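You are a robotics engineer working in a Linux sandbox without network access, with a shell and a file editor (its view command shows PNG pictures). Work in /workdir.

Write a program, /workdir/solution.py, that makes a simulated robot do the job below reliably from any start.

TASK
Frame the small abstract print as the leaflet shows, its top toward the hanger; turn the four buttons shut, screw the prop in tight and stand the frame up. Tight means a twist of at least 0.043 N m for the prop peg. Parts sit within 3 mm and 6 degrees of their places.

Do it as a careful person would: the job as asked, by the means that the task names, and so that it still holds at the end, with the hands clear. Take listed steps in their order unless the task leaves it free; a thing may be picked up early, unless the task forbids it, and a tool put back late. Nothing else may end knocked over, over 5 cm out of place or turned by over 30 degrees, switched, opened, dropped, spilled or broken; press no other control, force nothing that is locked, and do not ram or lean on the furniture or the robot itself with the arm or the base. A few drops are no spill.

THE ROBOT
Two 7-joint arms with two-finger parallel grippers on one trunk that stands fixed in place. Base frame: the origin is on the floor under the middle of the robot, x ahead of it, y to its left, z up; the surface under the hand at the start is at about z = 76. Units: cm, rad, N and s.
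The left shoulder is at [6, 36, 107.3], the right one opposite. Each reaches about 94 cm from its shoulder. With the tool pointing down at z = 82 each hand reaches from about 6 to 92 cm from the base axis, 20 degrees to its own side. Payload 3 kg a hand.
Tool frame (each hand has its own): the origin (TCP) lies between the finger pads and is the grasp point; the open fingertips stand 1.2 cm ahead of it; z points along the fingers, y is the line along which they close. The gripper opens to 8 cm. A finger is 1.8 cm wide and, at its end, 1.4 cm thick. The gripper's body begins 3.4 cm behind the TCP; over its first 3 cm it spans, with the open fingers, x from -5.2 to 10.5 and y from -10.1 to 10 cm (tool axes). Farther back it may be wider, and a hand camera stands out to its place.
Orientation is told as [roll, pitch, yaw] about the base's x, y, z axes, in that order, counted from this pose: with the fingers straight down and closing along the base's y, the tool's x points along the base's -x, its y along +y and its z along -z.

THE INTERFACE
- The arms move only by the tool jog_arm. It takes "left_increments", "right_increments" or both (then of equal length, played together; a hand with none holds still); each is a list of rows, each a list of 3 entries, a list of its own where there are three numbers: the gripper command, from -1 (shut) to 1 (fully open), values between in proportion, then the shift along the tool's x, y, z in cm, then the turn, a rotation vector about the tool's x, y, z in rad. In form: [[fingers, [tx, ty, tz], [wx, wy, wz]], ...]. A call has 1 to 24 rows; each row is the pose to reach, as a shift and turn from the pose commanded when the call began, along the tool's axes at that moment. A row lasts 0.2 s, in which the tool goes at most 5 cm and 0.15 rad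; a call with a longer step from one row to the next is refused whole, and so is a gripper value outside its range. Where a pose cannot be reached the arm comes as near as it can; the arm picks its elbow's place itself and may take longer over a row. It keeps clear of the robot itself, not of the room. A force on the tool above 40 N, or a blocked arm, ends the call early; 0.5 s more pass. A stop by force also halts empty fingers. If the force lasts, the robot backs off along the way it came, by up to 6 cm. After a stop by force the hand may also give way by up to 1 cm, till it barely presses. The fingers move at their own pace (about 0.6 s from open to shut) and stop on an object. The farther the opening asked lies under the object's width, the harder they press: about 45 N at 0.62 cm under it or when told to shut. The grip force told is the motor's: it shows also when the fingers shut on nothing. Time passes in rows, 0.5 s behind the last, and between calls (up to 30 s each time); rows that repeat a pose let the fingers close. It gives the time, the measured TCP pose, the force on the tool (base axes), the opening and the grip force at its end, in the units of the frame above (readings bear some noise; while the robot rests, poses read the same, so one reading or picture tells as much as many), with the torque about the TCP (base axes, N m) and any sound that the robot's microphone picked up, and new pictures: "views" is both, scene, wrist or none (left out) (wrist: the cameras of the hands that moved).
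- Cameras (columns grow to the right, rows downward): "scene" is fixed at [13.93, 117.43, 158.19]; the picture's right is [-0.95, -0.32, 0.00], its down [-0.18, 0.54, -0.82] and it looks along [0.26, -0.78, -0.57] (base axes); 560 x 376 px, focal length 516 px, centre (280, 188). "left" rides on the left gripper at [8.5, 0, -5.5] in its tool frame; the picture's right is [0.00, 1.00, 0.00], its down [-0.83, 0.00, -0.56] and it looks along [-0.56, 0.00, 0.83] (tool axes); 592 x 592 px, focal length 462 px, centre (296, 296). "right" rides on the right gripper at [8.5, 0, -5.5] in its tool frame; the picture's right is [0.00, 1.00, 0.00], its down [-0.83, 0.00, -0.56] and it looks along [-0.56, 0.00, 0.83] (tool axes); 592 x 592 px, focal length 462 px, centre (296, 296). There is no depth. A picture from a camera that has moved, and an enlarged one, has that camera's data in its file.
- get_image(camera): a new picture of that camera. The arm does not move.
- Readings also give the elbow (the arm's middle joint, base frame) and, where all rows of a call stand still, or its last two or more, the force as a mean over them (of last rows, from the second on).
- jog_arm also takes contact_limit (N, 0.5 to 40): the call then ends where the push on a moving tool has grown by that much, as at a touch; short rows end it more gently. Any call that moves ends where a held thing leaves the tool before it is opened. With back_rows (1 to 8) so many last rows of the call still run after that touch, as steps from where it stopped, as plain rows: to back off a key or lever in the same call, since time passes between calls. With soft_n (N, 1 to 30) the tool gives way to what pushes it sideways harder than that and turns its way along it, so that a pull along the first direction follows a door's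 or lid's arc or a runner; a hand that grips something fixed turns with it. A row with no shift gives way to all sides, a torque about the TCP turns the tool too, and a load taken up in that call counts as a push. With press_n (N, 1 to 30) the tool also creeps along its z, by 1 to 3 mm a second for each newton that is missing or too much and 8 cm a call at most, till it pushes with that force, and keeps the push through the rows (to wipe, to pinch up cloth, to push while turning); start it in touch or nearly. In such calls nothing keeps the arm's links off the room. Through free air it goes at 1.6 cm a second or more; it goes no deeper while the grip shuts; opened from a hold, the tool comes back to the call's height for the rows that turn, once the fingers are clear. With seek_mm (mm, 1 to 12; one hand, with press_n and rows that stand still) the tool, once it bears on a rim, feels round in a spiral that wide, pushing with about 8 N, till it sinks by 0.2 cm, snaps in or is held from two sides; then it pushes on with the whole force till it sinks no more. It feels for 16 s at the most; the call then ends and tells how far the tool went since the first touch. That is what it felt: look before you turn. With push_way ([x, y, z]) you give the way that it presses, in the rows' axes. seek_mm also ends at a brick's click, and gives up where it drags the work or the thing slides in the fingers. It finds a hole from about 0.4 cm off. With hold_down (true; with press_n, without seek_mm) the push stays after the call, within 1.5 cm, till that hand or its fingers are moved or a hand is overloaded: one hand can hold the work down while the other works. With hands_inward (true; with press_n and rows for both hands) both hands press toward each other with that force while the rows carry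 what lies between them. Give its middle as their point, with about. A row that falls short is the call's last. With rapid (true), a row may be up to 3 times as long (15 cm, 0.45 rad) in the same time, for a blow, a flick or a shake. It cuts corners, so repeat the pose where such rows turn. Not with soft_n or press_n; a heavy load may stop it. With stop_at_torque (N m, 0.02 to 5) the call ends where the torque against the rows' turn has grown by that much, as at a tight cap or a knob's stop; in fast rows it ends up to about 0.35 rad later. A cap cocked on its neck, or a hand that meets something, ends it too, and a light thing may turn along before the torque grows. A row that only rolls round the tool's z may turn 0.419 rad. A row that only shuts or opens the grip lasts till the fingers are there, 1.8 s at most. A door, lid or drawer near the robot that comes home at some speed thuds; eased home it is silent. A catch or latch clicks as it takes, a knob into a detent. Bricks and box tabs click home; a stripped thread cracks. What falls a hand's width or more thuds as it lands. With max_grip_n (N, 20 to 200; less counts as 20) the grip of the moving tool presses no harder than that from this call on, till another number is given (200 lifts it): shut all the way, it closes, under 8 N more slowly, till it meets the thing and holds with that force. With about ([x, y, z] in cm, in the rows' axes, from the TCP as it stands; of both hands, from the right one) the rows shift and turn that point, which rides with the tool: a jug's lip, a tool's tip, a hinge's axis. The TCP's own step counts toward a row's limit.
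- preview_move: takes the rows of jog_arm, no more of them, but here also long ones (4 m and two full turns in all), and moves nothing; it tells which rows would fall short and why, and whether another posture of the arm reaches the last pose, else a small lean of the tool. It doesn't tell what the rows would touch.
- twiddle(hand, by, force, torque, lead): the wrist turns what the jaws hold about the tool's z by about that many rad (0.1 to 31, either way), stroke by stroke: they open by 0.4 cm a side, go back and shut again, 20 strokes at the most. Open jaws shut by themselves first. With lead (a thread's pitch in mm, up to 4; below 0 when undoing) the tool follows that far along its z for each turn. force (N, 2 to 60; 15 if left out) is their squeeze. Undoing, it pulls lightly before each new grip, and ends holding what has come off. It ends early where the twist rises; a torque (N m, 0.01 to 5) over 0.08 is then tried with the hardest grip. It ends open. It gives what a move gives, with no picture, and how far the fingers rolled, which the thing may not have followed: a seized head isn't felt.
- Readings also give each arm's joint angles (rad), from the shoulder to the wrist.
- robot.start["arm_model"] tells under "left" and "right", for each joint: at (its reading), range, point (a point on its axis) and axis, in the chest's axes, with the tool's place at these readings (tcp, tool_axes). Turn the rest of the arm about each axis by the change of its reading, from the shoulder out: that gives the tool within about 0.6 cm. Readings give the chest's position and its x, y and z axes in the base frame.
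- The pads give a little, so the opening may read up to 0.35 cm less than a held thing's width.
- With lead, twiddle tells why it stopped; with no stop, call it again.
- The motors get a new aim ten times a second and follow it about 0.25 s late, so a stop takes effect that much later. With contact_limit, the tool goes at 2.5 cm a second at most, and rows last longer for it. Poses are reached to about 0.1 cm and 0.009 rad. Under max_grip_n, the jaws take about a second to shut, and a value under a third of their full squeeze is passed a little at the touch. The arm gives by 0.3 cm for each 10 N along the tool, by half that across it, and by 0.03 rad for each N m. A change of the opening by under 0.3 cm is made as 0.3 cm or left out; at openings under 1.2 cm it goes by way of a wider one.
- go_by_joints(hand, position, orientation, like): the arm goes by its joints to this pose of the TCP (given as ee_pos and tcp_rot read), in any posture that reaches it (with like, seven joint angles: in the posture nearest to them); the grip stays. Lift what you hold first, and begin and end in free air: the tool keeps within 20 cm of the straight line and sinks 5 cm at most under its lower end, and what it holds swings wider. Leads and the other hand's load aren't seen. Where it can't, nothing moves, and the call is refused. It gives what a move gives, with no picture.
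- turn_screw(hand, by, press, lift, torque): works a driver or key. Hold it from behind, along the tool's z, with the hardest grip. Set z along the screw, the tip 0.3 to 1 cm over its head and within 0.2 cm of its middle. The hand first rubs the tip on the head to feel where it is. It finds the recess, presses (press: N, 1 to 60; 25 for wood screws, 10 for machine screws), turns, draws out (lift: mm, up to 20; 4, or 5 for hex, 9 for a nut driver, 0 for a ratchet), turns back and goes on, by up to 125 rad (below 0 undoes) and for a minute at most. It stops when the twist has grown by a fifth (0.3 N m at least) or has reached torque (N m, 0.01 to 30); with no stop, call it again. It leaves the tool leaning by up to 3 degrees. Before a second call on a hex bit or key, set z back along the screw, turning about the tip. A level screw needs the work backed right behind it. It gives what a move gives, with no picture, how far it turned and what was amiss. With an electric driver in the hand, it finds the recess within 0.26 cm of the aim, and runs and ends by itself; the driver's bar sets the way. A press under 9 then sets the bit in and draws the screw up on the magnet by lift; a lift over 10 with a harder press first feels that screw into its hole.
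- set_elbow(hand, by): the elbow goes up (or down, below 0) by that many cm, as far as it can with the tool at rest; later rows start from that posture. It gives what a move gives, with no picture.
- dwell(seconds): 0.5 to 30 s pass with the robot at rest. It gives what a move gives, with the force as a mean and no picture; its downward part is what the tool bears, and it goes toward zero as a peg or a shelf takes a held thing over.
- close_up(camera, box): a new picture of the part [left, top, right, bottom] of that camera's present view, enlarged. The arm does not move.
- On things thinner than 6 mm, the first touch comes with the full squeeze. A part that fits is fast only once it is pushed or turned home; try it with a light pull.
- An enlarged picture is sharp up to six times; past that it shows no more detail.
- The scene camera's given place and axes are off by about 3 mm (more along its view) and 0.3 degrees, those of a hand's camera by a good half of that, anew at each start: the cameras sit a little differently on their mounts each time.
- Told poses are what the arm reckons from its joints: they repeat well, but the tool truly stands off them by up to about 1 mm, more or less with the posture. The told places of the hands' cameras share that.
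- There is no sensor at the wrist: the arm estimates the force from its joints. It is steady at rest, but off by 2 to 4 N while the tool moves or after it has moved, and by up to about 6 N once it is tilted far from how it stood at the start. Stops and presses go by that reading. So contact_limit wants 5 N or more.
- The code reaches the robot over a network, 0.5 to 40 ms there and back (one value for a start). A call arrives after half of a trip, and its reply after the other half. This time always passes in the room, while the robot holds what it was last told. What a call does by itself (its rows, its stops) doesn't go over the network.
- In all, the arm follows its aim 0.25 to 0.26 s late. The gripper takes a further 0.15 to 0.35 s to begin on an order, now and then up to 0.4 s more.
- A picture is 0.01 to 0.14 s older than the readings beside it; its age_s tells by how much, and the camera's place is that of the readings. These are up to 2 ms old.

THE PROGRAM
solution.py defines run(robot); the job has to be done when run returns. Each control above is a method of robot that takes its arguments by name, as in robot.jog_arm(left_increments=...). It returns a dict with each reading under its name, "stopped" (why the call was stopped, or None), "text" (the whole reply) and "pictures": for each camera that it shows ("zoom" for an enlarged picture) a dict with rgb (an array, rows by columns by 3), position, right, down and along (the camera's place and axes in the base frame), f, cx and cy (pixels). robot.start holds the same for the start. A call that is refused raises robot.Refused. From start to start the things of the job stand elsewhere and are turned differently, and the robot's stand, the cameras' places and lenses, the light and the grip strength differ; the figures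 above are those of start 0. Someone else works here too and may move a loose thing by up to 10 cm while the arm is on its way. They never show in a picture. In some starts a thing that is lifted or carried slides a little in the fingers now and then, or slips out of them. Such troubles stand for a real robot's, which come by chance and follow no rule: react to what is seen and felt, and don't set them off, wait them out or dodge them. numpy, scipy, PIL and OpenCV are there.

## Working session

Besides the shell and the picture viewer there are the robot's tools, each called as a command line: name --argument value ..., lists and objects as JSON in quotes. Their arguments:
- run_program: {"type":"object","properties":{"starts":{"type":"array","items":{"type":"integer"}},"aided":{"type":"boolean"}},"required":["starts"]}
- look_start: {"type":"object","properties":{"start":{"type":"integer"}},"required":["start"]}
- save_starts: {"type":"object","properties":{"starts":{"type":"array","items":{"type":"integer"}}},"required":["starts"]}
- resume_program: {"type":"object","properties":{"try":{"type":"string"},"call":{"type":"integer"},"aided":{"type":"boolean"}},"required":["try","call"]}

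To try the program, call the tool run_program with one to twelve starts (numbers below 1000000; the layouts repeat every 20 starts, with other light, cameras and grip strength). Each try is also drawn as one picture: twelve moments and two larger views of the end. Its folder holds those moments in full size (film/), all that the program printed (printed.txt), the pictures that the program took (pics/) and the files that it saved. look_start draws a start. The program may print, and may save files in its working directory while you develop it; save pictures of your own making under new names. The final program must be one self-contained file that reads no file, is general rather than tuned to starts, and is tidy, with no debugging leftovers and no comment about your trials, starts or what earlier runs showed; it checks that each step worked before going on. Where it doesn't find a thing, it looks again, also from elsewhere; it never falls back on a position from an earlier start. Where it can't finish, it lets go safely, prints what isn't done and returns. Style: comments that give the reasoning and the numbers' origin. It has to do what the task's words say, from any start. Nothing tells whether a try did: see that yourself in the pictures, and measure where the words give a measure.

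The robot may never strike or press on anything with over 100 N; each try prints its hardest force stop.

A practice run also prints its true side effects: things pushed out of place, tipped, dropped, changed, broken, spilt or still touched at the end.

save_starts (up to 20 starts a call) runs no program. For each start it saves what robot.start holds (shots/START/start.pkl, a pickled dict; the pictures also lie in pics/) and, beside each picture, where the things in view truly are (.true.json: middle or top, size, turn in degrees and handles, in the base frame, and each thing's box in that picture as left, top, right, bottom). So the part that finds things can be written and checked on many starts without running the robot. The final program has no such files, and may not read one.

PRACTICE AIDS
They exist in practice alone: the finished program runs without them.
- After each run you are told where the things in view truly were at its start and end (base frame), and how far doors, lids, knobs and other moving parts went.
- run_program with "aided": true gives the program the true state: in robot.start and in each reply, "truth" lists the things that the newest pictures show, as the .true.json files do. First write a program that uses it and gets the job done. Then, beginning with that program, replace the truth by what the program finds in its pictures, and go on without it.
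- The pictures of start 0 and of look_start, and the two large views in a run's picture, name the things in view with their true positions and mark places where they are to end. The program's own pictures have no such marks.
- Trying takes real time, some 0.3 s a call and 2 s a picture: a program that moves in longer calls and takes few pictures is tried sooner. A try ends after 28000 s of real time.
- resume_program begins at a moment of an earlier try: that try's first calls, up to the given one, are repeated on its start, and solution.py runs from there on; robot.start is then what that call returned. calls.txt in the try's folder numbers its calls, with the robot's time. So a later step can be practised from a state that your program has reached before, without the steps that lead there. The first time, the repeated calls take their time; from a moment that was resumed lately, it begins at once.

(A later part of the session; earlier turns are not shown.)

View /workdir/dev/last_ends.png

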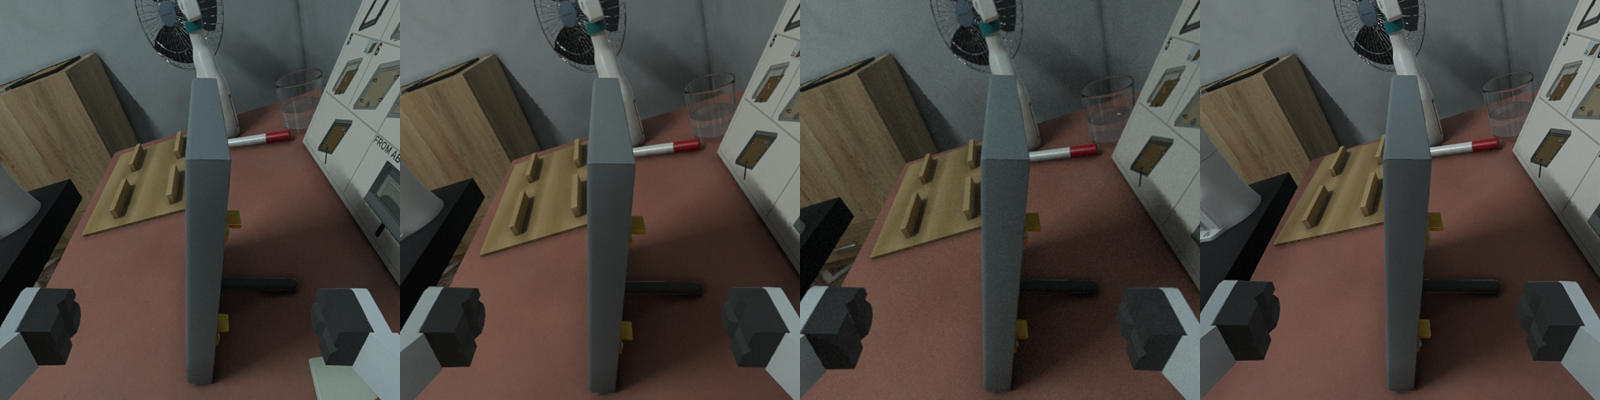

